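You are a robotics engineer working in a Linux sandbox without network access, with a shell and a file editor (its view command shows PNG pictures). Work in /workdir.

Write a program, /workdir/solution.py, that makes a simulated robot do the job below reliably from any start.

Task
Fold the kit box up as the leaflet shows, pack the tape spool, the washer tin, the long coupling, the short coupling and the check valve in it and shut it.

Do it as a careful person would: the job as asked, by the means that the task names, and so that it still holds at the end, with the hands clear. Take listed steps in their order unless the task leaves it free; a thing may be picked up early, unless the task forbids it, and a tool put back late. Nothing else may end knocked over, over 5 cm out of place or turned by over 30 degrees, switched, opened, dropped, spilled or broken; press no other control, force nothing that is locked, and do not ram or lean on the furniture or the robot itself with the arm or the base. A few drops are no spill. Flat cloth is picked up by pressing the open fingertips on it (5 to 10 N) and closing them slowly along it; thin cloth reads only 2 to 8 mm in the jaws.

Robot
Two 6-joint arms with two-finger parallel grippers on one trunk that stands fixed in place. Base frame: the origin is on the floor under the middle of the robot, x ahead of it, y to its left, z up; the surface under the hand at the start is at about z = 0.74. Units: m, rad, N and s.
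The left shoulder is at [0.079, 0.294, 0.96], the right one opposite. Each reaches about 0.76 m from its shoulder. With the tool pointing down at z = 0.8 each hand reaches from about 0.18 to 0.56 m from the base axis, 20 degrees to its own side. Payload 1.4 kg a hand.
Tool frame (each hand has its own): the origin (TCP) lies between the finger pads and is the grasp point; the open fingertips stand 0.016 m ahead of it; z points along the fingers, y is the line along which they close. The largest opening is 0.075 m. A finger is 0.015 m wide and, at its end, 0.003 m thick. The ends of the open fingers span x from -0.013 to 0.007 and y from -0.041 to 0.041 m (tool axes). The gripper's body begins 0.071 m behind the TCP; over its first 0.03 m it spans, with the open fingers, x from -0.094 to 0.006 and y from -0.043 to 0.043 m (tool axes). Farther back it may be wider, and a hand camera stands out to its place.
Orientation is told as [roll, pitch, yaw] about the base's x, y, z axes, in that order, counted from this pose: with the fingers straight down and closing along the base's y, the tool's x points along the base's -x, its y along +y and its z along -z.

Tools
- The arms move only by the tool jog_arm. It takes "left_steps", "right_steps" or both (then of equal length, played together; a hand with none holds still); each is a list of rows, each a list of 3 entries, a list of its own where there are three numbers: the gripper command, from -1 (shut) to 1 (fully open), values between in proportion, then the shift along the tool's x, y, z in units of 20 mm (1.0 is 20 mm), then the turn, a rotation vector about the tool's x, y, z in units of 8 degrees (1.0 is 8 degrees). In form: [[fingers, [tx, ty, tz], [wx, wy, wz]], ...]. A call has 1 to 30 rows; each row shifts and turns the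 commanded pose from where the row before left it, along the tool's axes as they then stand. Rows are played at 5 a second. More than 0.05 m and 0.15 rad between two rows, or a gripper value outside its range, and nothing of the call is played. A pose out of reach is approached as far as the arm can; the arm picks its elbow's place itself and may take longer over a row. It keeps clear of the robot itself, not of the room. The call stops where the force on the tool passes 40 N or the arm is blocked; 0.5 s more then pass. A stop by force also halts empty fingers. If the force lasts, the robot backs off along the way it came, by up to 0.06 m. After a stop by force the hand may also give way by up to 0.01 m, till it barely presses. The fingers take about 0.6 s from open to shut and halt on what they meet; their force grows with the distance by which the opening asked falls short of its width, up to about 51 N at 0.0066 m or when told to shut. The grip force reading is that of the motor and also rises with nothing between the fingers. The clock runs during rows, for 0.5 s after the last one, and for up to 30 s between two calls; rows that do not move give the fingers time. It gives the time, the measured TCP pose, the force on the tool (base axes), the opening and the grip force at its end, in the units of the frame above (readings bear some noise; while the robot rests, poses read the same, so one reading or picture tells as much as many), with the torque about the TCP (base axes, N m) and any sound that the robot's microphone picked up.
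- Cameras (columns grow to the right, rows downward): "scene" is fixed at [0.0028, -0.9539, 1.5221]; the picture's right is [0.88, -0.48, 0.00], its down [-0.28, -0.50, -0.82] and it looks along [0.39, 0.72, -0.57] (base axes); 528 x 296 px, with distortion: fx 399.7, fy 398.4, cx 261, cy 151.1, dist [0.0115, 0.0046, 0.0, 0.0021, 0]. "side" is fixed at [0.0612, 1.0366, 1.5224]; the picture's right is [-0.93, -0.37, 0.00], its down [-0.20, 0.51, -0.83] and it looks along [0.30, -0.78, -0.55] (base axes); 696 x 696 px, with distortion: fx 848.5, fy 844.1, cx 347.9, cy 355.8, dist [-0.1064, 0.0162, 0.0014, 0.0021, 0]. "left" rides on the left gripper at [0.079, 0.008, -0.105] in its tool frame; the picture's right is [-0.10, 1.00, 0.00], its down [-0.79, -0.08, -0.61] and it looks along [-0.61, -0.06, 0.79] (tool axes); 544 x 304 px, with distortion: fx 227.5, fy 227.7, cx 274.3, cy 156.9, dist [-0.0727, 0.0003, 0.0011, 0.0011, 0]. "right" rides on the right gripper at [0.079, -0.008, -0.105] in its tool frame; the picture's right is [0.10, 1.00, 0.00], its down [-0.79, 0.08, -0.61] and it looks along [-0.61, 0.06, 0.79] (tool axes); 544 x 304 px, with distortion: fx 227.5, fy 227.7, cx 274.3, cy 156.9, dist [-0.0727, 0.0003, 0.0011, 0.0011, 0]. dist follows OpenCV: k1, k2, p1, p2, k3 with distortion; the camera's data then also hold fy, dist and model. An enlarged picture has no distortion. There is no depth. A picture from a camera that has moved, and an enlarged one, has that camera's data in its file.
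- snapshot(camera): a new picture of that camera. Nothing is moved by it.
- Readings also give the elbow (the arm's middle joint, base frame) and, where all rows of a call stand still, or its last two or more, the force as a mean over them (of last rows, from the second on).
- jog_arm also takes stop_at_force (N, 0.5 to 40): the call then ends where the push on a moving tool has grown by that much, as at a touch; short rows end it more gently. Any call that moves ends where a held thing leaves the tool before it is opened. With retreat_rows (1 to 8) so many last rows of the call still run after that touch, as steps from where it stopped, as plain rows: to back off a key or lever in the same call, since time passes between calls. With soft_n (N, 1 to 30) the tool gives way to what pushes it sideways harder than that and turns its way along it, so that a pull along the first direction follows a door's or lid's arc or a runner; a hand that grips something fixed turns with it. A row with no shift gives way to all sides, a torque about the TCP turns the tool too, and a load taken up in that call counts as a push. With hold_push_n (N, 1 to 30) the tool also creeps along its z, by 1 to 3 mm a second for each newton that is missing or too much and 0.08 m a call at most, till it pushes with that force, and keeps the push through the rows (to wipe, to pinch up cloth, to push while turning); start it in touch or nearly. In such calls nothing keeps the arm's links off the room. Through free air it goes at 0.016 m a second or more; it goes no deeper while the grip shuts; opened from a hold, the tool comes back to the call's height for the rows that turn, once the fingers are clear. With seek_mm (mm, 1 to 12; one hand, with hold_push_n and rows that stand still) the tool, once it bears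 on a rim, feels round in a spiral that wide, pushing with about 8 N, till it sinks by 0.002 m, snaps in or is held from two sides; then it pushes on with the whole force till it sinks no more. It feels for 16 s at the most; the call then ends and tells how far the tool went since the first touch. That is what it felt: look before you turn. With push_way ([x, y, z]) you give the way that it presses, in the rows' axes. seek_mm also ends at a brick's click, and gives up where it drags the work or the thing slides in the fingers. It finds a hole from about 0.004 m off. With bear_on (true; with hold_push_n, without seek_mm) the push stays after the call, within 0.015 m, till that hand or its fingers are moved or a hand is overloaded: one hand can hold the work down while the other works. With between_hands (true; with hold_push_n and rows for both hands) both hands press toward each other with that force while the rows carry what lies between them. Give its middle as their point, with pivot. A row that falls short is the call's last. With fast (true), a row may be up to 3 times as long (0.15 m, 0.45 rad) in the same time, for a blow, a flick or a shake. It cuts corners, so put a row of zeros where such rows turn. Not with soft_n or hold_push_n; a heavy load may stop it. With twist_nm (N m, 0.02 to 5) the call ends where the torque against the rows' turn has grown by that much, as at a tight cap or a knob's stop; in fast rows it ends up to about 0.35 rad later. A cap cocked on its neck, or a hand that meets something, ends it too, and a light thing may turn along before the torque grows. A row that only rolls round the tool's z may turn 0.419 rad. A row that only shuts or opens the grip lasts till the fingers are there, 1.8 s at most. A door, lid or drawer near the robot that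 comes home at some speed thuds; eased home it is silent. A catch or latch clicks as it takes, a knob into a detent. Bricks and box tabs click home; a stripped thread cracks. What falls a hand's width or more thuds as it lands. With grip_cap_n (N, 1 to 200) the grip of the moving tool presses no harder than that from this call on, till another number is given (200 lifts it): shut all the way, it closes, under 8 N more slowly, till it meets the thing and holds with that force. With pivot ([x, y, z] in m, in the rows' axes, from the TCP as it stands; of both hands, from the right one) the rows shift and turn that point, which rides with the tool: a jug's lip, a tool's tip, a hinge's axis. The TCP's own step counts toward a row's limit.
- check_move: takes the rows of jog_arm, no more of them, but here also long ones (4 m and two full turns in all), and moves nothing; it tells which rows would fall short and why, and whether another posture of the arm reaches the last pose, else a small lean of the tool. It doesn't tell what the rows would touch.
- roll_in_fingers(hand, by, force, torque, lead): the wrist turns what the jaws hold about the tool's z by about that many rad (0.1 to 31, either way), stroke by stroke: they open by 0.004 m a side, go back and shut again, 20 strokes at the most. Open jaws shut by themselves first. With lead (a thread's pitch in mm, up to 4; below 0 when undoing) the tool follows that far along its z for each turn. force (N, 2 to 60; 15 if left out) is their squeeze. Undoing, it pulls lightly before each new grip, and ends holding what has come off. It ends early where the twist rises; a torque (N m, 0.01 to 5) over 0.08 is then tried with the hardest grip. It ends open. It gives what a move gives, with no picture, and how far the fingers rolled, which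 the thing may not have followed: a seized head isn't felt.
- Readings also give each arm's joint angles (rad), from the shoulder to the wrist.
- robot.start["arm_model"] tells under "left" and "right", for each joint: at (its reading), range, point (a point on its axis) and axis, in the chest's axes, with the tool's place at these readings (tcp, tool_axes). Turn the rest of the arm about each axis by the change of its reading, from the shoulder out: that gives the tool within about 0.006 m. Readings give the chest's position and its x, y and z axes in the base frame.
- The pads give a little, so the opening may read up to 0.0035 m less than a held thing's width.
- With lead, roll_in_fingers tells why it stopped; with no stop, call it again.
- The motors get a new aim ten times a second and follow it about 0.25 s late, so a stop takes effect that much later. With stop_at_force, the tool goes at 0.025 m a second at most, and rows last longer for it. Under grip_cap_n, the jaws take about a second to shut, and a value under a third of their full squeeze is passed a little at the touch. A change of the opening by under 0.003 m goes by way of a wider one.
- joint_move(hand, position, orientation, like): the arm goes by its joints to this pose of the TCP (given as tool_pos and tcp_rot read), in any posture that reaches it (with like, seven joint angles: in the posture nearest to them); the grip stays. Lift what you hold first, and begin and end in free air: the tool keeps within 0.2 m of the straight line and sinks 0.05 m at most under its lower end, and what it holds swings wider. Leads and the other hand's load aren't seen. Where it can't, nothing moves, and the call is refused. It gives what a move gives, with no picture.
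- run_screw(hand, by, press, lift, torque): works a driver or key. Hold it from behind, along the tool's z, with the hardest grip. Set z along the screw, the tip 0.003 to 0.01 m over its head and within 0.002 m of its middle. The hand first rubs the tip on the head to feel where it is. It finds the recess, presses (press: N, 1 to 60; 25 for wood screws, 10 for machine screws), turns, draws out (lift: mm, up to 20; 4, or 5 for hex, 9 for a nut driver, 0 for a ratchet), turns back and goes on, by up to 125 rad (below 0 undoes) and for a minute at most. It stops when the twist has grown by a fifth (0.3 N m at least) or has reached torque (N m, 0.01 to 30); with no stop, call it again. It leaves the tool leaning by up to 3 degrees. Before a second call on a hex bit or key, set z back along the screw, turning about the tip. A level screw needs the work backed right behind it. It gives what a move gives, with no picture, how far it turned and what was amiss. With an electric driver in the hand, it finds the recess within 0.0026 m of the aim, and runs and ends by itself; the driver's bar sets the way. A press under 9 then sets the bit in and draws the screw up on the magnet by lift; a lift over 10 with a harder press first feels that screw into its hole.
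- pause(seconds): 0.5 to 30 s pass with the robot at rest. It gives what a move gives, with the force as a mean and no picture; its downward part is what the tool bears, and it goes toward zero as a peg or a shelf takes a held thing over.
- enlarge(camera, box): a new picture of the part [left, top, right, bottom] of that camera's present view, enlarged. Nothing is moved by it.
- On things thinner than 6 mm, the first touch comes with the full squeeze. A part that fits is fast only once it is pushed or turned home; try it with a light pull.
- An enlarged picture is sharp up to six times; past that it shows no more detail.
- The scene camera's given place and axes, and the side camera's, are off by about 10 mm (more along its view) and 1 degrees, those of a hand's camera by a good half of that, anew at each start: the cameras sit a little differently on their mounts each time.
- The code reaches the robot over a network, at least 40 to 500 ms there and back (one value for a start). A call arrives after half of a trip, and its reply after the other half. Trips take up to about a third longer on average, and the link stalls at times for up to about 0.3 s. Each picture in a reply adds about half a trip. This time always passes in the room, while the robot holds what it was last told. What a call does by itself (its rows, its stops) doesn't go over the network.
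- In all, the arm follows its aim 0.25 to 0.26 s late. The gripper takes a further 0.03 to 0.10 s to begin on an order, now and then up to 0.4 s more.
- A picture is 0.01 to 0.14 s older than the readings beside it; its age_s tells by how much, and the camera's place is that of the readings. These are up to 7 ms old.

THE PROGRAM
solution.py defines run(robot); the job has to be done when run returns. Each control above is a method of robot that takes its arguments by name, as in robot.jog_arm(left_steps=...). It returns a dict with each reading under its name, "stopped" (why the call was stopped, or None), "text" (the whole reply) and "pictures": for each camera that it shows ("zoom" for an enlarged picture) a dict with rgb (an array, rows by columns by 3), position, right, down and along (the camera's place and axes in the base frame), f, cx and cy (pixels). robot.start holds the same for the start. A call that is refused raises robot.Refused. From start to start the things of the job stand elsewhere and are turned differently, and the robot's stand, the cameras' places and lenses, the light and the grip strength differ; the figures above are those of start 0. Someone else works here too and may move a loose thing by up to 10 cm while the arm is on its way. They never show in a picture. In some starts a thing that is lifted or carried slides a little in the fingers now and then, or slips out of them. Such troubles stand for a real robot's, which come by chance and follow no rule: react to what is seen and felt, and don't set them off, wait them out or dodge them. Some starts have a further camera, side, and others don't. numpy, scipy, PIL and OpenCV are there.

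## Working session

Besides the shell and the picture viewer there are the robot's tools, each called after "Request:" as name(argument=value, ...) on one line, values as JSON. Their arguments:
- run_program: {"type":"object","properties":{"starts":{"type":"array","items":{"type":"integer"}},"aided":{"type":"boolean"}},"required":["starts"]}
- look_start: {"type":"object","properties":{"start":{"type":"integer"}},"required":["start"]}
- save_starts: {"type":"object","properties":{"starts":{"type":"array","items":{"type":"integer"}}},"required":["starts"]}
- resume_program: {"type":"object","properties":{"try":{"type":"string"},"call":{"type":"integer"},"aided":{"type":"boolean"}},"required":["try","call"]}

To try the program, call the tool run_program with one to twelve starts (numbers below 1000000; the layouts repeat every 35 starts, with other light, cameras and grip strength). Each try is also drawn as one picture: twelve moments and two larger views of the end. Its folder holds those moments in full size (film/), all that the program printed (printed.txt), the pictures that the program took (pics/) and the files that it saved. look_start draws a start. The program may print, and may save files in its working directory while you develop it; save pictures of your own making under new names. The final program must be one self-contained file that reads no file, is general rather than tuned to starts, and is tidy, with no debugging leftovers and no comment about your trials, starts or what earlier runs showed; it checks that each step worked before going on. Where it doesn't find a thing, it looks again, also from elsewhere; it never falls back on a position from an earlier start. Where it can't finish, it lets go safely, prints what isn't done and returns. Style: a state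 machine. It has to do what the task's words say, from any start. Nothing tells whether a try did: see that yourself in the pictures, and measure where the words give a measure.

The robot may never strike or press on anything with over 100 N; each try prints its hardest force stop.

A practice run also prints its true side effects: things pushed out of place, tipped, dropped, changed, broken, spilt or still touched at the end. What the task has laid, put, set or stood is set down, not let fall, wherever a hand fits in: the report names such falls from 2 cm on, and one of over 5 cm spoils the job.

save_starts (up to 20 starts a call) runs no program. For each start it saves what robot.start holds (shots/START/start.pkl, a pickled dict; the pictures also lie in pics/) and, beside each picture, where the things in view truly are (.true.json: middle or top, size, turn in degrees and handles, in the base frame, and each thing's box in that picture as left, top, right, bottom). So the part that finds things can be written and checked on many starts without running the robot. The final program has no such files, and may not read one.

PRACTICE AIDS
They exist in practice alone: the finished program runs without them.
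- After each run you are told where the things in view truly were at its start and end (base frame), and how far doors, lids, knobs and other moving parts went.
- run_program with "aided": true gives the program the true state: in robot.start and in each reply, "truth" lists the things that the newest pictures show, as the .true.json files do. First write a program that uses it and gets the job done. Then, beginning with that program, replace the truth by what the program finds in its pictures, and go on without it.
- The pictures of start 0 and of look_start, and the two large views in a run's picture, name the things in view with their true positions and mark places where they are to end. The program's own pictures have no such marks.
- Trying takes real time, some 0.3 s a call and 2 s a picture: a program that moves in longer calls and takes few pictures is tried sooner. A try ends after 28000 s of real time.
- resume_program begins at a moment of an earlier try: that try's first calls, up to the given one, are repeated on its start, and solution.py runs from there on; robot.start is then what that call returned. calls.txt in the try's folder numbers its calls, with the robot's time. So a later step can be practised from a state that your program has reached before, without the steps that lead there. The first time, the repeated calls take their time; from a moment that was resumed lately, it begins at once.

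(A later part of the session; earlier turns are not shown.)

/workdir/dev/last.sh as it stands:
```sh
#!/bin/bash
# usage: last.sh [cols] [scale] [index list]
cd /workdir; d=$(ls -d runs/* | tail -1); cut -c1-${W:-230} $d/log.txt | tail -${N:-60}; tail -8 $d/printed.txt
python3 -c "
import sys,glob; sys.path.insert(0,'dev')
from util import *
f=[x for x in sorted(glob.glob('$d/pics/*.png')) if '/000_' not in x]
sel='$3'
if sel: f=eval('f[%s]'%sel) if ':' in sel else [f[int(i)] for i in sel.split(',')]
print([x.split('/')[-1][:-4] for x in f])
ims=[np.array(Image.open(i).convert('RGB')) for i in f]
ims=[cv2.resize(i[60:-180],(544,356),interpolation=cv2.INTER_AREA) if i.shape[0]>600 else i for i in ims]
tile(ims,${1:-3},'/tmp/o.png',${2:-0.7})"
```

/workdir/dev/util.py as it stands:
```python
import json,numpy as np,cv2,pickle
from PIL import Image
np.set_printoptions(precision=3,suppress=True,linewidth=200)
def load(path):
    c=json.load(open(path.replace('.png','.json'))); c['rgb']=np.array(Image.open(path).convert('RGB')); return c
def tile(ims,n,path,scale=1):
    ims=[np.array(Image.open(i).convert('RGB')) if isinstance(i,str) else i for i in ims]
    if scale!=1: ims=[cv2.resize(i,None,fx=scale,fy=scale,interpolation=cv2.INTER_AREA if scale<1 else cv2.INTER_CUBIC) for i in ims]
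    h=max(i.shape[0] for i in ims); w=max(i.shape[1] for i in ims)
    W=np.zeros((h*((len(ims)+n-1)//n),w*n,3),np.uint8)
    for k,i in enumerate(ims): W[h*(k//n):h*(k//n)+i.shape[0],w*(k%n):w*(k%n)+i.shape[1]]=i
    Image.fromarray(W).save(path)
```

Request:
run_program(starts=[13], aided=true)

```text
start 13: the program ran to its end; ended at 21 s after 11 calls; force stops 0; side effects: none; picture: runs/013_start13/film.png
truly, at the start (base frame, m): kit box middle [0.398, -0.116, 0.741], turned 0.0 degrees; tape spool middle [0.275, 0.282, 0.748], turned 92.0 degrees; kit box inside top [0.398, -0.114, 0.743], turned 0.0 degrees; washer tin middle [0.341, 0.249, 0.75], turned -176.0 degrees; long coupling middle [0.299, -0.309, 0.761], turned 121.0 degrees; short coupling middle [0.243, -0.447, 0.754], turned 141.0 degrees; check valve middle [0.304, -0.366, 0.752], turned -172.0 degrees; kit box left front ear middle [0.28, -0.217, 0.741], turned to 0.0 degrees (shut 90.0, open 0.0); kit box inner wall middle [0.397, -0.275, 0.741], turned to 0.0 degrees (shut 90.0, open 0.0); kit box wall top middle [0.397, -0.247, 0.741], turned to 0.0 degrees (shut 90.0, open 0.0); kit box front wall middle [0.397, -0.218, 0.741], turned to 0.0 degrees (shut 90.0, open 0.0); kit box left side middle [0.281, -0.115, 0.741], turned to -0.0 degrees (shut 90.0, open 0.0); kit box right front ear middle [0.515, -0.219, 0.741], turned to -0.0 degrees (shut 90.0, open 0.0); kit box lid flap middle [0.4, 0.176, 0.741], turned to 0.0 degrees (shut 90.0, open 0.0); kit box right side middle [0.515, -0.116, 0.742], turned to -0.0 degrees (shut 90.0, open 0.0); kit box left back ear middle [0.282, -0.013, 0.741], turned to 0.0 degrees (shut 90.0, open 0.0)
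truly, at the end (base frame, m): kit box middle [0.398, -0.116, 0.741], turned 0.0 degrees; tape spool middle [0.275, 0.282, 0.748], turned 92.0 degrees; kit box inside top [0.398, -0.114, 0.743], turned 0.0 degrees; washer tin middle [0.341, 0.249, 0.75], turned -176.0 degrees; long coupling middle [0.299, -0.309, 0.761], turned 121.0 degrees; short coupling middle [0.243, -0.447, 0.754], turned 141.0 degrees; check valve middle [0.304, -0.366, 0.752], turned -172.0 degrees; kit box right side middle [0.515, -0.116, 0.745], turned to 8.0 degrees (shut 90.0, open 0.0); kit box right front ear middle [0.514, -0.219, 0.745], turned to 0.0 degrees (shut 90.0, open 0.0); kit box right back ear middle [0.515, -0.014, 0.745], turned to 0.0 degrees (shut 90.0, open 0.0); kit box front wall middle [0.397, -0.218, 0.742], turned to 0.1 degrees (shut 90.0, open 0.0); kit box wall top middle [0.397, -0.247, 0.742], turned to -0.0 degrees (shut 90.0, open 0.0); kit box back wall middle [0.398, -0.013, 0.742], turned to 0.0 degrees (shut 90.0, open 0.0); kit box inner wall middle [0.397, -0.275, 0.742], turned to -0.0 degrees (shut 90.0, open 0.0); leaflet middle [0.679, -0.001, 0.873], turned -84.0 degrees; kit box left side middle [0.281, -0.115, 0.741], turned to -0.0 degrees (shut 90.0, open 0.0)
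truly, parts that move: kit box left front ear turns from 90 (shut) to 0 (open) degrees: 0 at the start, 0 to 0 on the way, 0 at the end; kit box inner wall turns from 90 (shut) to 0 (open) degrees: 0 at the start, 0 to 0 on the way, -0 at the end; kit box wall top turns from 90 (shut) to 0 (open) degrees: 0 at the start, 0 to 0 on the way, -0 at the end; kit box front wall turns from 90 (shut) to 0 (open) degrees: 0 at the start, 0 to 0.1 on the way, 0.1 at the end; kit box left side turns from 90 (shut) to 0 (open) degrees: -0 at the start, -0 to -0 on the way, -0 at the end; kit box right front ear turns from 90 (shut) to 0 (open) degrees: -0 at the start, -0 to -0 on the way, 0 at the end; kit box lid flap turns from 90 (shut) to 0 (open) degrees: 0 at the start, 0 to 0 on the way, 0 at the end; kit box right side turns from 90 (shut) to 0 (open) degrees: -0 at the start, -0 to 27.6 on the way, 8 at the end
```

```bash
/workdir/dev/last.sh 3 0.8 1:10
```

```text
2 hover r err [-1.7  1.4 -1.5] [-0.2  0.3  0.2] F [-0.2, -0.9, 1.9] w 64.0 0.1  [[0.398, -0.116, 0.741, 0.0, 0]]
3 press r err [-4.   2.1 -4.7] [-0.1  0.6  0.3] F [-3.7, -1.5, 15.9] w 63.7 0.0  [[0.398, -0.116, 0.741, 0.0, 0]]
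5 squeeze r err [ 0.4  2.2 -3.9] [-0.1 -0.2  0.1] F [6.4, 2.6, 12.6] w 50.9 5.2  [[0.398, -0.115, 0.742, 0.0, 0]]
7 tilt10 r err [ 0.4  2.6 -4.5] [0.5 0.2 0.2] F [5.1, 2.7, 13.3] w 48.3 8.3 right side=12.6 [[0.398, -0.115, 0.741, 0.0, 0]]
9 tilt25 r err [-1.4  3.2 -6.3] [0.8 0.7 0.4] F [4.7, 1.5, 12.3] w 48.0 6.6 right side=27.5 [[0.398, -0.115, 0.741, 0.0, 0]]
   TEXT ['stopped in row 4 (right hand): the held thing left the tool; the commanded pose is now the measured one']
['008_zoom', '010_zoom', '013_zoom']
```

```bash
cd /workdir; ls dev runs; cat dev/lib0.py
```

```text
dev:
cal.py
e1.py
e2.py
e3.py
hand.py
last.sh
lib0.py
lib1.py
util.py

runs:
002_start0
003_start0
004_start13
005_start13
006_start13
007_start13
008_start13
009_start13
010_start13
011_start13
012_start13
013_start13
import numpy as np, time, pickle, cv2
from scipy.spatial.transform import Rotation as Rot
np.set_printoptions(precision=4,suppress=True,linewidth=200)
R0=np.diag([-1.,1,-1])
LOGF=open('log.txt','w')
def log(*a): print(*a,file=LOGF,flush=True)
def rv(v): return cv2.Rodrigues(np.asarray(v,float))[0]
def vr(R): return Rot.from_matrix(R).as_rotvec()
def T_(p=(0,0,0),R=np.eye(3)):
    T=np.eye(4); T[:3,:3]=R; T[:3,3]=p; return T
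def inv(T): return T_(-T[:3,:3].T@T[:3,3],T[:3,:3].T)
def rpy(r,p,y): return Rot.from_euler('xyz',[r,p,y],degrees=True).as_matrix()@R0
def lerp(A,B,t): return T_(A[:3,3]+(B[:3,3]-A[:3,3])*t, A[:3,:3]@rv(vr(A[:3,:3].T@B[:3,:3])*t))
class Halt(Exception): pass
J6=[0,1,3,4,5,6]
class Kin:
    def __init__(s,start,h):
        m=start['arm_model'][h]; c=np.array([0,0,0.96])
        s.q0=np.array(m['at'])[J6]; s.rng=np.array(m['range'])[J6]
        s.pt=np.array(m['point'])[J6]+c; a=np.array(m['axis'])[J6]; s.ax=a/np.linalg.norm(a,axis=1)[:,None]
        s.T0=T_(np.array(m['tcp'])+c,Rot.from_matrix(np.array(m['tool_axes']).T).as_matrix())
    def fk(s,q,jac=False):
        R=np.eye(3); p=np.zeros(3); A=[];P=[]
        for i in range(6):
            A.append(R@s.ax[i]); P.append(R@s.pt[i]+p)
            Ri=rv(s.ax[i]*(q[i]-s.q0[i])); p=p+R@(s.pt[i]-Ri@s.pt[i]); R=R@Ri
        T=T_(p,R)@s.T0
        if not jac: return T
        A=np.array(A);P=np.array(P)
        return T,np.vstack([np.cross(A,T[:3,3]-P).T,A.T]),P
    def ik(s,T,q):
        q=np.array(q,float)
        for it in range(60):
            C,J,_=s.fk(q,True); e=np.r_[T[:3,3]-C[:3,3],vr(T[:3,:3]@C[:3,:3].T)]
            if np.abs(e).max()<1e-6: break
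            d=np.linalg.solve(J.T@J+1e-5*np.eye(6),J.T@e); q=np.clip(q+d/max(1,np.abs(d).max()/0.3),s.rng[:,0],s.rng[:,1])
        return q,np.abs(e).max()
class Bot:
    def __init__(s,robot):
        s.robot=robot; s.r=robot.start; s.kin={h:Kin(robot.start,h) for h in('left','right')}
        s.cmd={h:s.pose(h) for h in s.kin}; s.grip={h:1. for h in s.kin}; s.rec=[]; s.cams=robot.start['pictures']
    def pose(s,h): return T_(s.r[h+'_tool_pos'],Rot.from_euler('xyz',s.r[h+'_tcp_rot']).as_matrix()@R0)
    def q(s,h): return np.array(s.r[h+'_joint angles'])[J6]
    def play(s,paths,**kw):
        n=max(len(p) for p in paths.values())
        for k in range(0,n,30):
            a={}
            for h,p in paths.items():
                rows=[]
                for i in range(k,min(n,k+30)):
                    T=p[min(i,len(p)-1)]; D=inv(s.cmd[h])@T; s.cmd[h]=T
                    rows.append([float(s.grip[h]),(D[:3,3]/0.02).tolist(),(np.degrees(vr(D[:3,:3]))/8).tolist()])
                a[h+'_steps']=rows
            s.r=s.robot.jog_arm(**a,**kw)
            s.rec.append(dict(kind='move',cmd=dict(s.cmd),r={k:v for k,v in s.r.items() if k not in('pictures',)}))
            if s.r['stopped'] or 'out of reach' in s.r['text']: log('STOP',s.r['stopped'],[l for l in s.r['text'].split('\n') if 'reach' in l]); raise Halt
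        return True
    def line(s,A,B,step=0.025,turn=0.11):
        n=int(max(1,np.ceil(np.linalg.norm(A[:3,3]-B[:3,3])/step),np.ceil(np.linalg.norm(vr(A[:3,:3].T@B[:3,:3]))/turn)))
        return [lerp(A,B,(i+1)/n) for i in range(n)]
    def go(s,step=0.025,**t): return s.play({h:s.line(s.cmd[h],T,step) for h,T in t.items()})
    def keep(s,r,cam):
        p=list(r['pictures'].values())[0]
        s.rec.append(dict(kind='pic',cam=cam,pic=p,r={k:v for k,v in r.items() if k not in('pictures',)})); s.last=r; return p
    def snap(s,cam): return s.keep(s.robot.snapshot(camera=cam),cam)
    def enlarge(s,cam,box): return s.keep(s.robot.enlarge(camera=cam,box=box),cam)
    def zoom(s,cam,P,half):
        c=s.cams[cam]; d=np.array(P)-c['position']; z=d@c['along']; H,W=c['rgb'].shape[:2]
        u=c['cx']+c['f']*(d@c['right'])/z; v=c['cy']+c['f']*(d@c['down'])/z; e=half*c['f']/z; ew=e*W/H
        u=np.clip(u,ew,W-ew); v=np.clip(v,e,H-e)
        return s.enlarge(cam,[int(u-ew),int(v-e),int(u+ew),int(v+e)])
    def save(s): pickle.dump(dict(start=s.robot.start,rec=s.rec),open('rec.pkl','wb'))
    def jgo(s,h,T,step=0.07):
        k=s.kin[h]; q0=k.ik(s.cmd[h],s.q(h))[0]; q,e=k.ik(T,q0)
        if e>1e-3: return False
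        n=2
        while True:
            P=[k.fk(q0+(q-q0)*i/n) for i in range(n+1)]
            if all(len(s.line(a,c,0.03,0.12))==1 for a,c in zip(P,P[1:])): break
            n+=1
        return s.play({h:P[1:]})
```

```bash
cd /workdir; cat dev/lib1.py; cat dev/e2.py; cat dev/last.sh; cat dev/cal.py; cat dev/hand.py; cat dev/util.py
```

```text
KP=np.array([80,80,80,10,10,10.])
CAL=dict(left=np.array([21,0,7,-27,43,-51])/1000,right=np.array([-27,19,-13,34,-10.5,60])/1000)
def grav(k,q):
    T,J,P=k.fk(q,True); A=J[3:].T
    ms=[(1,1.4,(P[1]+P[2])/2),(2,1.0,(P[2]+P[3])/2),(3,0.45,(P[3]+P[4])/2),(4,0.4,P[5]),(5,0.7,(T@[-0.04,0,-0.095,1])[:3])]
    return np.array([sum(A[i]@np.cross(c-P[i],[0,0,-9.81*m]) for l,m,c in ms if l>=i) for i in range(6)])
def ori(yaw,lean=0,tilt=0):
    """lean: body toward the camera side; tilt: +y finger lower"""
    return rpy(0,0,yaw)@rv([np.radians(tilt),0,0])@rv([0,-np.radians(lean),0])
class W:
    """waypoint: tool point pt (mm) at P, orientation R, force F exerted at fp (mm), opening w (mm)"""
    def __init__(s,P,R,pt=(0,0,16),F=(0,0,0),fp=None,w=None,M=(0,0,0)):
        s.T=T_(np.array(P)-R@np.array(pt)/1000,R); s.w=w
        s.F=np.r_[F,np.cross(R@np.array(pt if fp is None else fp)/1000,F)+M]
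class Bot2(Bot):
    def __init__(s,robot):
        super().__init__(robot); s.qc={h:s.qm(h) for h in s.kin}; s.qd=dict(s.qc); s.dirs={h:np.zeros(6) for h in s.kin}
        s.des={h:s.true(h) for h in s.kin}; s.tr={}; s.F={h:np.zeros(6) for h in s.kin}; s.w={h:s.r[h+'_opening']*1000 for h in s.kin}
    def qm(s,h): return s.kin[h].ik(s.pose(h),s.q(h))[0]
    def off(s,h,q): return CAL[h]+np.array([0,0,0,.012,0,0])*grav(s.kin[h],q)
    def true(s,h): q=s.qm(h); return s.kin[h].fk(q+s.off(h,q))
    def point(s,h,pt): return (s.true(h)@np.r_[np.array(pt)/1000,1])[:3]
    def plan(s,h,way,step=0.02,turn=None):
        k=s.kin[h]; out=[]; cur=s.cmd[h]; qd=s.qd[h]; first=True; F0=s.F[h]
        for w in way:
            L=s.line(s.des[h],w.T,step,turn or min(.1,step*8))
            if w.w is not None: s.w[h]=w.w
            for i,P in enumerate(L):
                o=s.off(h,qd); q,e=k.ik(P,qd+o)
                if e>2e-3: log('UNREACHABLE',h,P[:3,3],e,q); raise Halt
                q=q-o; d=np.where(np.abs(q-qd)>3e-4,np.sign(q-qd),s.dirs[h]); s.dirs[h]=d
                J=k.fk(q,True)[1]; Fi=F0+(w.F-F0)*(i+1)/len(L); g=grav(k,q)
                fr=((np.array([6,6.5,6.5,19,17,12])+np.array([0,2.1,2.3,3,3,0])*np.abs(g-J.T@Fi))*d+np.array([0,-.42,0,-3,0,0])*g)/1000
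                for qc in ([qd+fr+J.T@F0/KP] if first else [])+[q+fr+J.T@Fi/KP]:
                    C=k.fk(qc); out+=[(T,s.w[h]) for T in s.line(cur,C,0.045,0.14)]; cur=C; s.qc[h]=qc
                first=False; qd=q
            s.des[h]=w.T; F0=w.F
        s.qd[h]=qd; s.F[h]=F0; return out+[out[-1]]
    def play(s,paths,**kw):
        n=max(len(p) for p in paths.values())
        for k in range(0,n,30):
            a={}
            for h,p in paths.items():
                rows=[]
                for i in range(k,min(n,k+30)):
                    T,w=p[min(i,len(p)-1)]; D=inv(s.cmd[h])@T; s.cmd[h]=T
                    rows.append([float(np.clip(w/37.5-1,-1,1)),(D[:3,3]/0.02).tolist(),(np.degrees(vr(D[:3,:3]))/8).tolist()])
                a[h+'_steps']=rows
            s.r=s.robot.jog_arm(**a,**kw)
            s.rec.append(dict(kind='move',cmd=dict(s.cmd),r={k:v for k,v in s.r.items() if k not in('pictures',)}))
            x=[l for l in s.r['text'].split('\n') if not l.startswith(('left_','right_','chest','clock')) and 'allow a turn' not in l]
            if x: log('   TEXT',x)
            if s.r['stopped'] or 'out of reach' in s.r['text']: raise Halt
    def mv(s,step=0.02,tag='',turn=None,cap=None,**ways):
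        s.play({h:s.plan(h,w if isinstance(w,list) else [w],step,turn) for h,w in ways.items()},**({'grip_cap_n':cap} if cap else {}))
        for t in s.r.get('truth',[]): s.tr[t['name']]=t
        for h in ways:
            s.rec[-1].setdefault('x',{})[h]=dict(qc=s.qc[h],qd=s.qd[h],qm=s.qm(h),dirs=s.dirs[h])
            T=s.true(h)
            if tag: log(len(s.rec),tag,h[0],'err',((T-s.des[h])[:3,3]*1000).round(1),np.degrees(vr(T[:3,:3]@s.des[h][:3,:3].T)).round(1),'F',s.r[h+'_force'],'w',round(s.r[h+'_opening']*1000,1),s.r[h+'_gripper_force'],*s.angles())
    def angles(s):
        tr=s.r.get('truth',[])
        return ' '.join(f"{t['name'][8:]}={t['now']}" for t in tr if abs(t.get('now',0))>=1),[t['centre']+[t['yaw'],t['tilt']] for t in tr if t['name']=='kit box']
def run(robot):
    b=Bot2(robot); B=np.array([0.3983,-0.1157,0.74]); bx=lambda x,y,z:B+np.array([x,y,z])/1000
    pic=lambda:b.zoom('side',bx(0,0,30),0.2)
    hz=lambda:b.enlarge('right',[150,50,400,190])
    ang=lambda n='left side':b.tr['kit box '+n]['now']
    try:
        Y=-30; d=8; w=64; X=91.5-d; R=ori(90,0,-2.6); tb=lambda w:(-1.5,w/2,16)
        b.mv(right=W(bx(X,Y,50),R,tb(w),w=w))
        b.mv(right=W(bx(X,Y,12),R,tb(w)),step=.01,tag='hover')
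        b.mv(right=[W(bx(X,Y,3),R,tb(w)),W(bx(X,Y,1),R,tb(w),F=(0,0,-8),fp=(0,15,16)),W(bx(X,Y,1),R,tb(w),F=(0,0,-16),fp=(0,15,16))],step=.004,tag='press'); hz()
        b.mv(right=[W(bx(X,Y,1),R,tb(51+d),F=(0,0,-16),fp=(0,15,16),w=0)]*5,cap=8,tag='squeeze'); hz()
        def st(t):
            a=np.radians(t); ww=d*np.cos(a)+np.sqrt(51**2-(d*np.sin(a))**2)
            return W(bx(X,Y,1+3*np.sin(a)),ori(90,0,t),tb(ww),F=(0,0,-16),M=(0,-.13,0))
        for A in ((0,5,10),(15,20,25),(30,35,40),(45,50)):
            b.mv(right=[st(t) for t in A],turn=.045,tag=f'tilt{A[-1]}'); hz()
        pic()
        x=st(50); x.w=70; b.mv(right=[x]*3,tag='open'); hz()
        for t in (2,10): b.r=robot.pause(seconds=t); log(b.angles())
        b.mv(right=[W(bx(X,Y,10),ori(90,0,t),tb(70)) for t in (50,40,30,20,10,0)],tag='back')
        X=88; R=ori(90,0,5)
        b.mv(right=[W(bx(X,Y,8),R,tb(60),w=60),W(bx(X,Y,1),R,tb(60),F=(0,0,-14))],step=.004,tag='press')
        b.mv(right=[W(bx(X,Y,1),R,tb(w),F=(0,0,-14),w=w) for w in range(56,-1,-4)],cap=12,tag='close'); hz()
        for t in (0,15,30,45):
            b.mv(right=[W(bx(91.5,Y,8),ori(90),w=0)]*3,cap=25)
            arc=lambda t:W(bx(91.5,Y,1.5),ori(90,0,t),(0,0,23),F=(0,0,-4))
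            b.mv(right=[arc(a) for a in range(0,t+1,5)],turn=.06,tag=f'over{t}')
            b.mv(right=[W(bx(91.5,Y,12),ori(90,0,a),w=30) for a in range(t,-1,-5)]*1+[W(bx(91.5,Y,12),ori(90),w=60)]*3,tag='free')
        for t in (2,10,20): b.r=robot.pause(seconds=t); log(b.angles())
        pic()
    except Halt: pass
    finally: b.save()
#!/bin/bash
# usage: last.sh [cols] [scale] [index list]
cd /workdir; d=$(ls -d runs/* | tail -1); cut -c1-${W:-230} $d/log.txt | tail -${N:-60}; tail -8 $d/printed.txt
python3 -c "
import sys,glob; sys.path.insert(0,'dev')
from util import *
f=[x for x in sorted(glob.glob('$d/pics/*.png')) if '/000_' not in x]
sel='$3'
if sel: f=eval('f[%s]'%sel) if ':' in sel else [f[int(i)] for i in sel.split(',')]
print([x.split('/')[-1][:-4] for x in f])
ims=[np.array(Image.open(i).convert('RGB')) for i in f]
ims=[cv2.resize(i[60:-180],(544,356),interpolation=cv2.INTER_AREA) if i.shape[0]>600 else i for i in ims]
tile(ims,${1:-3},'/tmp/o.png',${2:-0.7})"
import os,sys; sys.path.insert(0,'/workdir/dev'); from util import *
os.chdir('/tmp'); exec(open('/workdir/dev/lib0.py').read()); os.chdir('/workdir')
from scipy.optimize import least_squares
from scipy.ndimage import map_coordinates
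half=[(0,-182.5),(33,-182.5),(35,-185.7),(67,-185.7),(69,-182.5),(86.5,-182.5),(89.5,-128),(95.2,-128),(95.2,-132),(131,-132),(141,-112),(141,-73.7),(142.2,-73.7),(142.2,73.7),(141,73.7),(141,112),(131,132),(95.2,132),(96,136),(104.5,141.5),(113,151),(121.5,164),(130,181),(130,247),(88,264),(88,271.5),(82.5,271.5),(70.5,313.3),(0,313.3)]
OUT=np.array(half+[(-x,y) for x,y in half[-2:0:-1]])/1000
def samples(poly,step=0.005):
    P=[];N=[]
    for a,b in zip(poly,np.roll(poly,-1,0)):
        L=np.linalg.norm(b-a)
        if L<0.009: continue
        n=int(L/step)
        for t in (np.arange(n)+.5)/n: P.append(a+(b-a)*t); N.append((b-a)/L)
    return np.c_[P,np.full(len(P),.003)],np.c_[N,np.zeros(len(P))]
SP,ST=samples(OUT)
def camT(c): return T_(c['position'],Rot.from_matrix(np.array([c['right'],c['down'],c['along']]).T).as_matrix())
def proj(c,T,P):
    d=(P-T[:3,3])@T[:3,:3]; z=np.maximum(d[:,2],1e-3); x=d[:,0]/z; y=d[:,1]/z
    if 'dist' in c:
        k1,k2,p1,p2,_=c['dist']; r=np.minimum(x*x+y*y,3.5); g=1+k1*r+k2*r*r
        x,y=x*g+2*p1*x*y+p2*(r+2*x*x),y*g+p1*(r+2*y*y)+2*p2*x*y
    return np.c_[c['cx']+c['f']*x,c['cy']+c.get('fy',c['f'])*y]
def fit(c,B):
    im=c['rgb'].astype('f'); card=cv2.GaussianBlur(im[...,0]-im[...,2],(0,0),0.8); lum=im.mean(2); H,W=card.shape
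    T0=camT(c); P=SP@B[:3,:3].T+B[:3,3]; D=ST@B[:3,:3].T; x=np.zeros(6); mk=lambda x:T0@T_(x[:3],rv(x[3:]))
    lv=np.percentile(card,90)
    for w in (40,25,15,8,4,3):
        u=proj(c,mk(x),P); t=proj(c,mk(x),P+D*1e-3)-u; t/=np.linalg.norm(t,axis=1)[:,None]; n=np.c_[-t[:,1],t[:,0]]
        s=np.arange(-w-3,w+3.01,.25); Q=u[:,None]+n[:,None]*s[None,:,None]
        pr=map_coordinates(card,[Q[...,1],Q[...,0]],order=1,mode='nearest'); pl=map_coordinates(lum,[Q[...,1],Q[...,0]],order=1,mode='nearest')
        g=(pr[:,8:-16]-pr[:,16:-8])*(pr[:,24:]<lv*.3)*(pl[:,24:]>.5*pl[:,:-24]); k=g.argmax(1)
        ok=(g.max(1)>lv*.25)&(u[:,0]>3)&(u[:,0]<W-4)&(u[:,1]>3)&(u[:,1]<H-4)
        m=(u+n*s[12:-12][k][:,None])[ok]
        r=least_squares(lambda x:np.r_[((proj(c,mk(x),P[ok])-m)*n[ok]).sum(1),x[:3]/.02,x[3:]/.1],x,loss='cauchy',f_scale=w/6); x=r.x
    return mk(x),ok.sum(),np.median(np.abs(r.fun[:-6])),np.sqrt(np.diag(np.linalg.inv(r.jac.T@r.jac)))
if __name__=='__main__':
    d=pickle.load(open('runs/006_start13/rec.pkl','rb')); B=T_([0.3983,-0.1157,0.74],rv([0,0,-0.0062]))
    out=[];ims=[]
    for e in d['rec']:
        if e['kind']=='move': last=e; continue
        h=e['cam']; c=e['pic']
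        if h not in('left','right') or 'dist' not in c: continue
        T,n,m,sd=fit(c,B); r=last['r']
        tool=T_(r[h+'_tool_pos'],Rot.from_euler('xyz',r[h+'_tcp_rot']).as_matrix()@R0)
        M=inv(tool)@camT(c); true=T@inv(M)
        out.append(dict(h=h,q=np.array(r[h+'_joint angles'])[J6],tool=tool,cam=T,M=M,cmd=last['cmd'][h],F=np.r_[r[h+'_force'],r[h+'_ft_torque']],sd=sd))
        if len(out)%2: print(h[0],out[-1]['q'].round(2),n,round(m,2),'dp',((true-tool)[:3,3]*1000).round(1),'dR',np.degrees(vr(true[:3,:3]@tool[:3,:3].T)).round(1))
        im=c['rgb'].copy()
        for u in proj(c,T,SP@B[:3,:3].T+B[:3,3]): cv2.circle(im,tuple(np.round(u).astype(int)),1,(255,0,0),-1)
        ims.append(im)
    pickle.dump(out,open('/tmp/cal.pkl','wb')); tile(ims[::8],3,'/tmp/o.png')
import numpy as np, itertools
from scipy.spatial import ConvexHull, cKDTree
def _box(x,y,z): return np.array(list(itertools.product(x,y,z)),float)
def _cyl(c,r,z): return np.array([(c+r*np.cos(a),r*np.sin(a),zz) for a in np.arange(0,6.28,.4) for zz in z])
def hulls(w):
    H={}
    for s in(1,-1):
        f=lambda L:np.array([(x,s*(w/2+y),z) for x0,x1,t,z in L for x in(x0,x1) for y in(0,t)],float)
        H['tip%d'%s]=f([(-9,6,3,16),(-24,6,7,-8)]); H['mid%d'%s]=f([(-24,6,7,-8),(-55,6,17,-42)]); H['root%d'%s]=f([(-55,6,17,-42),(-94,6,23,-62),(-94,6,23,-71)])
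    H['rail']=_box((-84,-3),(-43,43),(-90,-71)); H['motor']=_cyl(-44,29,(-90,-195)); H['plug']=_box((-92,-70),(-15,15),(-118,-90))
    H['stalk']=np.r_[_box((-15,),(-5,5),(-133,-123)),_box((79,),(-10,10),(-120,-110))]; H['cam']=_box((69,102),(-20,20),(-130,-97))
    return H
def surf(V,step=3.):
    P=[]
    for a,b,c in V[ConvexHull(V).simplices]:
        n=int(max(np.linalg.norm(a-b),np.linalg.norm(a-c),np.linalg.norm(b-c))/step)+1
        P+=[a+(b-a)*i/n+(c-a)*j/n for i in range(n+1) for j in range(n+1-i)]
    P=np.array(P); return P[np.unique((P/step*1.3).round(),axis=0,return_index=True)[1]]
_C={}
def cloud(w,step=3.):
    if (w,step) not in _C:
        H=hulls(w); S=[surf(v,step) for v in H.values()]
        P=np.vstack(S)/1000; _C[w,step]=P,np.repeat(list(H),[len(s) for s in S]),cKDTree(P)
    return _C[w,step]
def gap(A,wa,B,wb):
    Pa,na,ta=cloud(wa); Pb,nb,_=cloud(wb,6.); M=np.linalg.inv(A)@B
    d,i=ta.query(Pb@M[:3,:3].T+M[:3,3],distance_upper_bound=.07); j=d.argmin()
    return (round(d[j]*1000,1),str(na[i[j]]),str(nb[j])) if np.isfinite(d[j]) else (70.,'','')
import json,numpy as np,cv2,pickle
from PIL import Image
np.set_printoptions(precision=3,suppress=True,linewidth=200)
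def load(path):
    c=json.load(open(path.replace('.png','.json'))); c['rgb']=np.array(Image.open(path).convert('RGB')); return c
def tile(ims,n,path,scale=1):
    ims=[np.array(Image.open(i).convert('RGB')) if isinstance(i,str) else i for i in ims]
    if scale!=1: ims=[cv2.resize(i,None,fx=scale,fy=scale,interpolation=cv2.INTER_AREA if scale<1 else cv2.INTER_CUBIC) for i in ims]
    h=max(i.shape[0] for i in ims); w=max(i.shape[1] for i in ims)
    W=np.zeros((h*((len(ims)+n-1)//n),w*n,3),np.uint8)
    for k,i in enumerate(ims): W[h*(k//n):h*(k//n)+i.shape[0],w*(k%n):w*(k%n)+i.shape[1]]=i
    Image.fromarray(W).save(path)
```

```bash
cd /workdir; bash dev/last.sh 3 0.7
```

```text
2 hover r err [-1.7  1.4 -1.5] [-0.2  0.3  0.2] F [-0.2, -0.9, 1.9] w 64.0 0.1  [[0.398, -0.116, 0.741, 0.0, 0]]
3 press r err [-4.   2.1 -4.7] [-0.1  0.6  0.3] F [-3.7, -1.5, 15.9] w 63.7 0.0  [[0.398, -0.116, 0.741, 0.0, 0]]
5 squeeze r err [ 0.4  2.2 -3.9] [-0.1 -0.2  0.1] F [6.4, 2.6, 12.6] w 50.9 5.2  [[0.398, -0.115, 0.742, 0.0, 0]]
7 tilt10 r err [ 0.4  2.6 -4.5] [0.5 0.2 0.2] F [5.1, 2.7, 13.3] w 48.3 8.3 right side=12.6 [[0.398, -0.115, 0.741, 0.0, 0]]
9 tilt25 r err [-1.4  3.2 -6.3] [0.8 0.7 0.4] F [4.7, 1.5, 12.3] w 48.0 6.6 right side=27.5 [[0.398, -0.115, 0.741, 0.0, 0]]
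   TEXT ['stopped in row 4 (right hand): the held thing left the tool; the commanded pose is now the measured one']
['005_zoom', '008_zoom', '010_zoom', '013_zoom']
```

View /tmp/o.png

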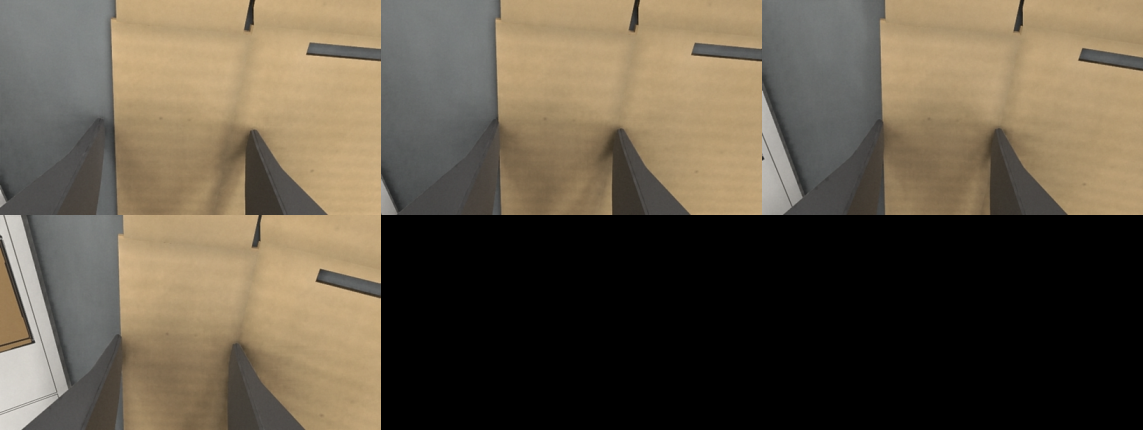

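View /workdir/start0/pics/000_side.png

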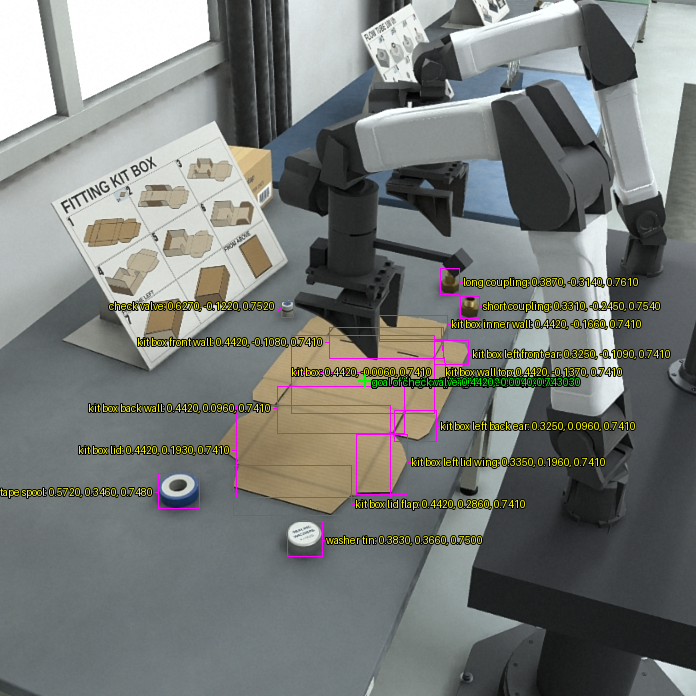

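```bash
cd /workdir; ls runs/013_start13 runs/013_start13/film; cat runs/013_start13/calls.txt; python3 -c "
import pickle
d=pickle.load(open('runs/013_start13/rec.pkl','rb'))
r=d['rec'][-1]['r']
print(r['text'])
for t in r['truth']:
    if 'right side' in t['name'] or t['name']=='kit box': print(t)
"
```

```text
runs/013_start13:
calls.txt
film
film.png
log.txt
pics
printed.txt
rec.pkl
solution.py

runs/013_start13/film:
00_0s.png
01_0s.png
02_7s.png
03_7s.png
04_7s.png
05_12s.png
06_12s.png
07_19s.png
08_19s.png
09_19s.png
10_21s.png
11_21s.png
1 4.7 s jog_arm
2 6.9 s jog_arm
3 9.2 s jog_arm
4 9.6 s enlarge
5 12.2 s jog_arm
6 12.7 s enlarge
7 15.4 s jog_arm
8 15.9 s enlarge
9 18.7 s jog_arm
10 19.3 s enlarge
11 21.2 s jog_arm
clock: 21.2
left_tool_pos: [0.2999, 0.3871, 0.949]
left_tcp_rot: [0.011, 0.039, 0.012]
left_force: [-0.1, 0.8, 0.7]
left_ft_torque: [-0.03, 0.02, 0.02]
left_opening: 0.0749
left_gripper_force: 0.1
left_joint angles: [-0.288, 0.134, 0.0, 1.813, 1.229, 1.592, -0.276]
left_elbow: [0.1131, 0.3161, 1.2221]
right_tool_pos: [0.5061, -0.1316, 0.7798]
right_tcp_rot: [-0.551, 0.009, 1.646]
right_force: [-3.1, -3.1, 0.7]
right_ft_torque: [-0.04, -0.09, -0.03]
right_opening: 0.0365
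right_gripper_force: 0.1
right_joint angles: [0.527, 0.714, 0.0, 1.855, 0.07, 1.808, -1.183]
right_elbow: [0.2272, -0.2031, 1.1591]
right joints allow a turn about the tool's z of: [3.316, -0.873]
chest position: [-0.0, -0.0, 0.96]
chest axes: [[1.0, 0.0, 0.0], [0.0, 1.0, 0.0], [0.0, 0.0, 1.0]]
stopped in row 4 (right hand): the held thing left the tool; the commanded pose is now the measured one
{'name': 'kit box', 'centre': [0.398, -0.116, 0.741], 'size': [0.183, 0.153, 0.003], 'yaw': 0.0, 'tilt': 0, 'foot_top_z': [0.74, 0.743]}
{'name': 'kit box right side', 'centre': [0.515, -0.116, 0.745], 'moves': 'turns', 'axis': [0.0, -1.0, 0.0], 'pivot': [0.489, -0.116, 0.741], 'now': 8.0, 'shut_open': [90.0, 0.0]}
```

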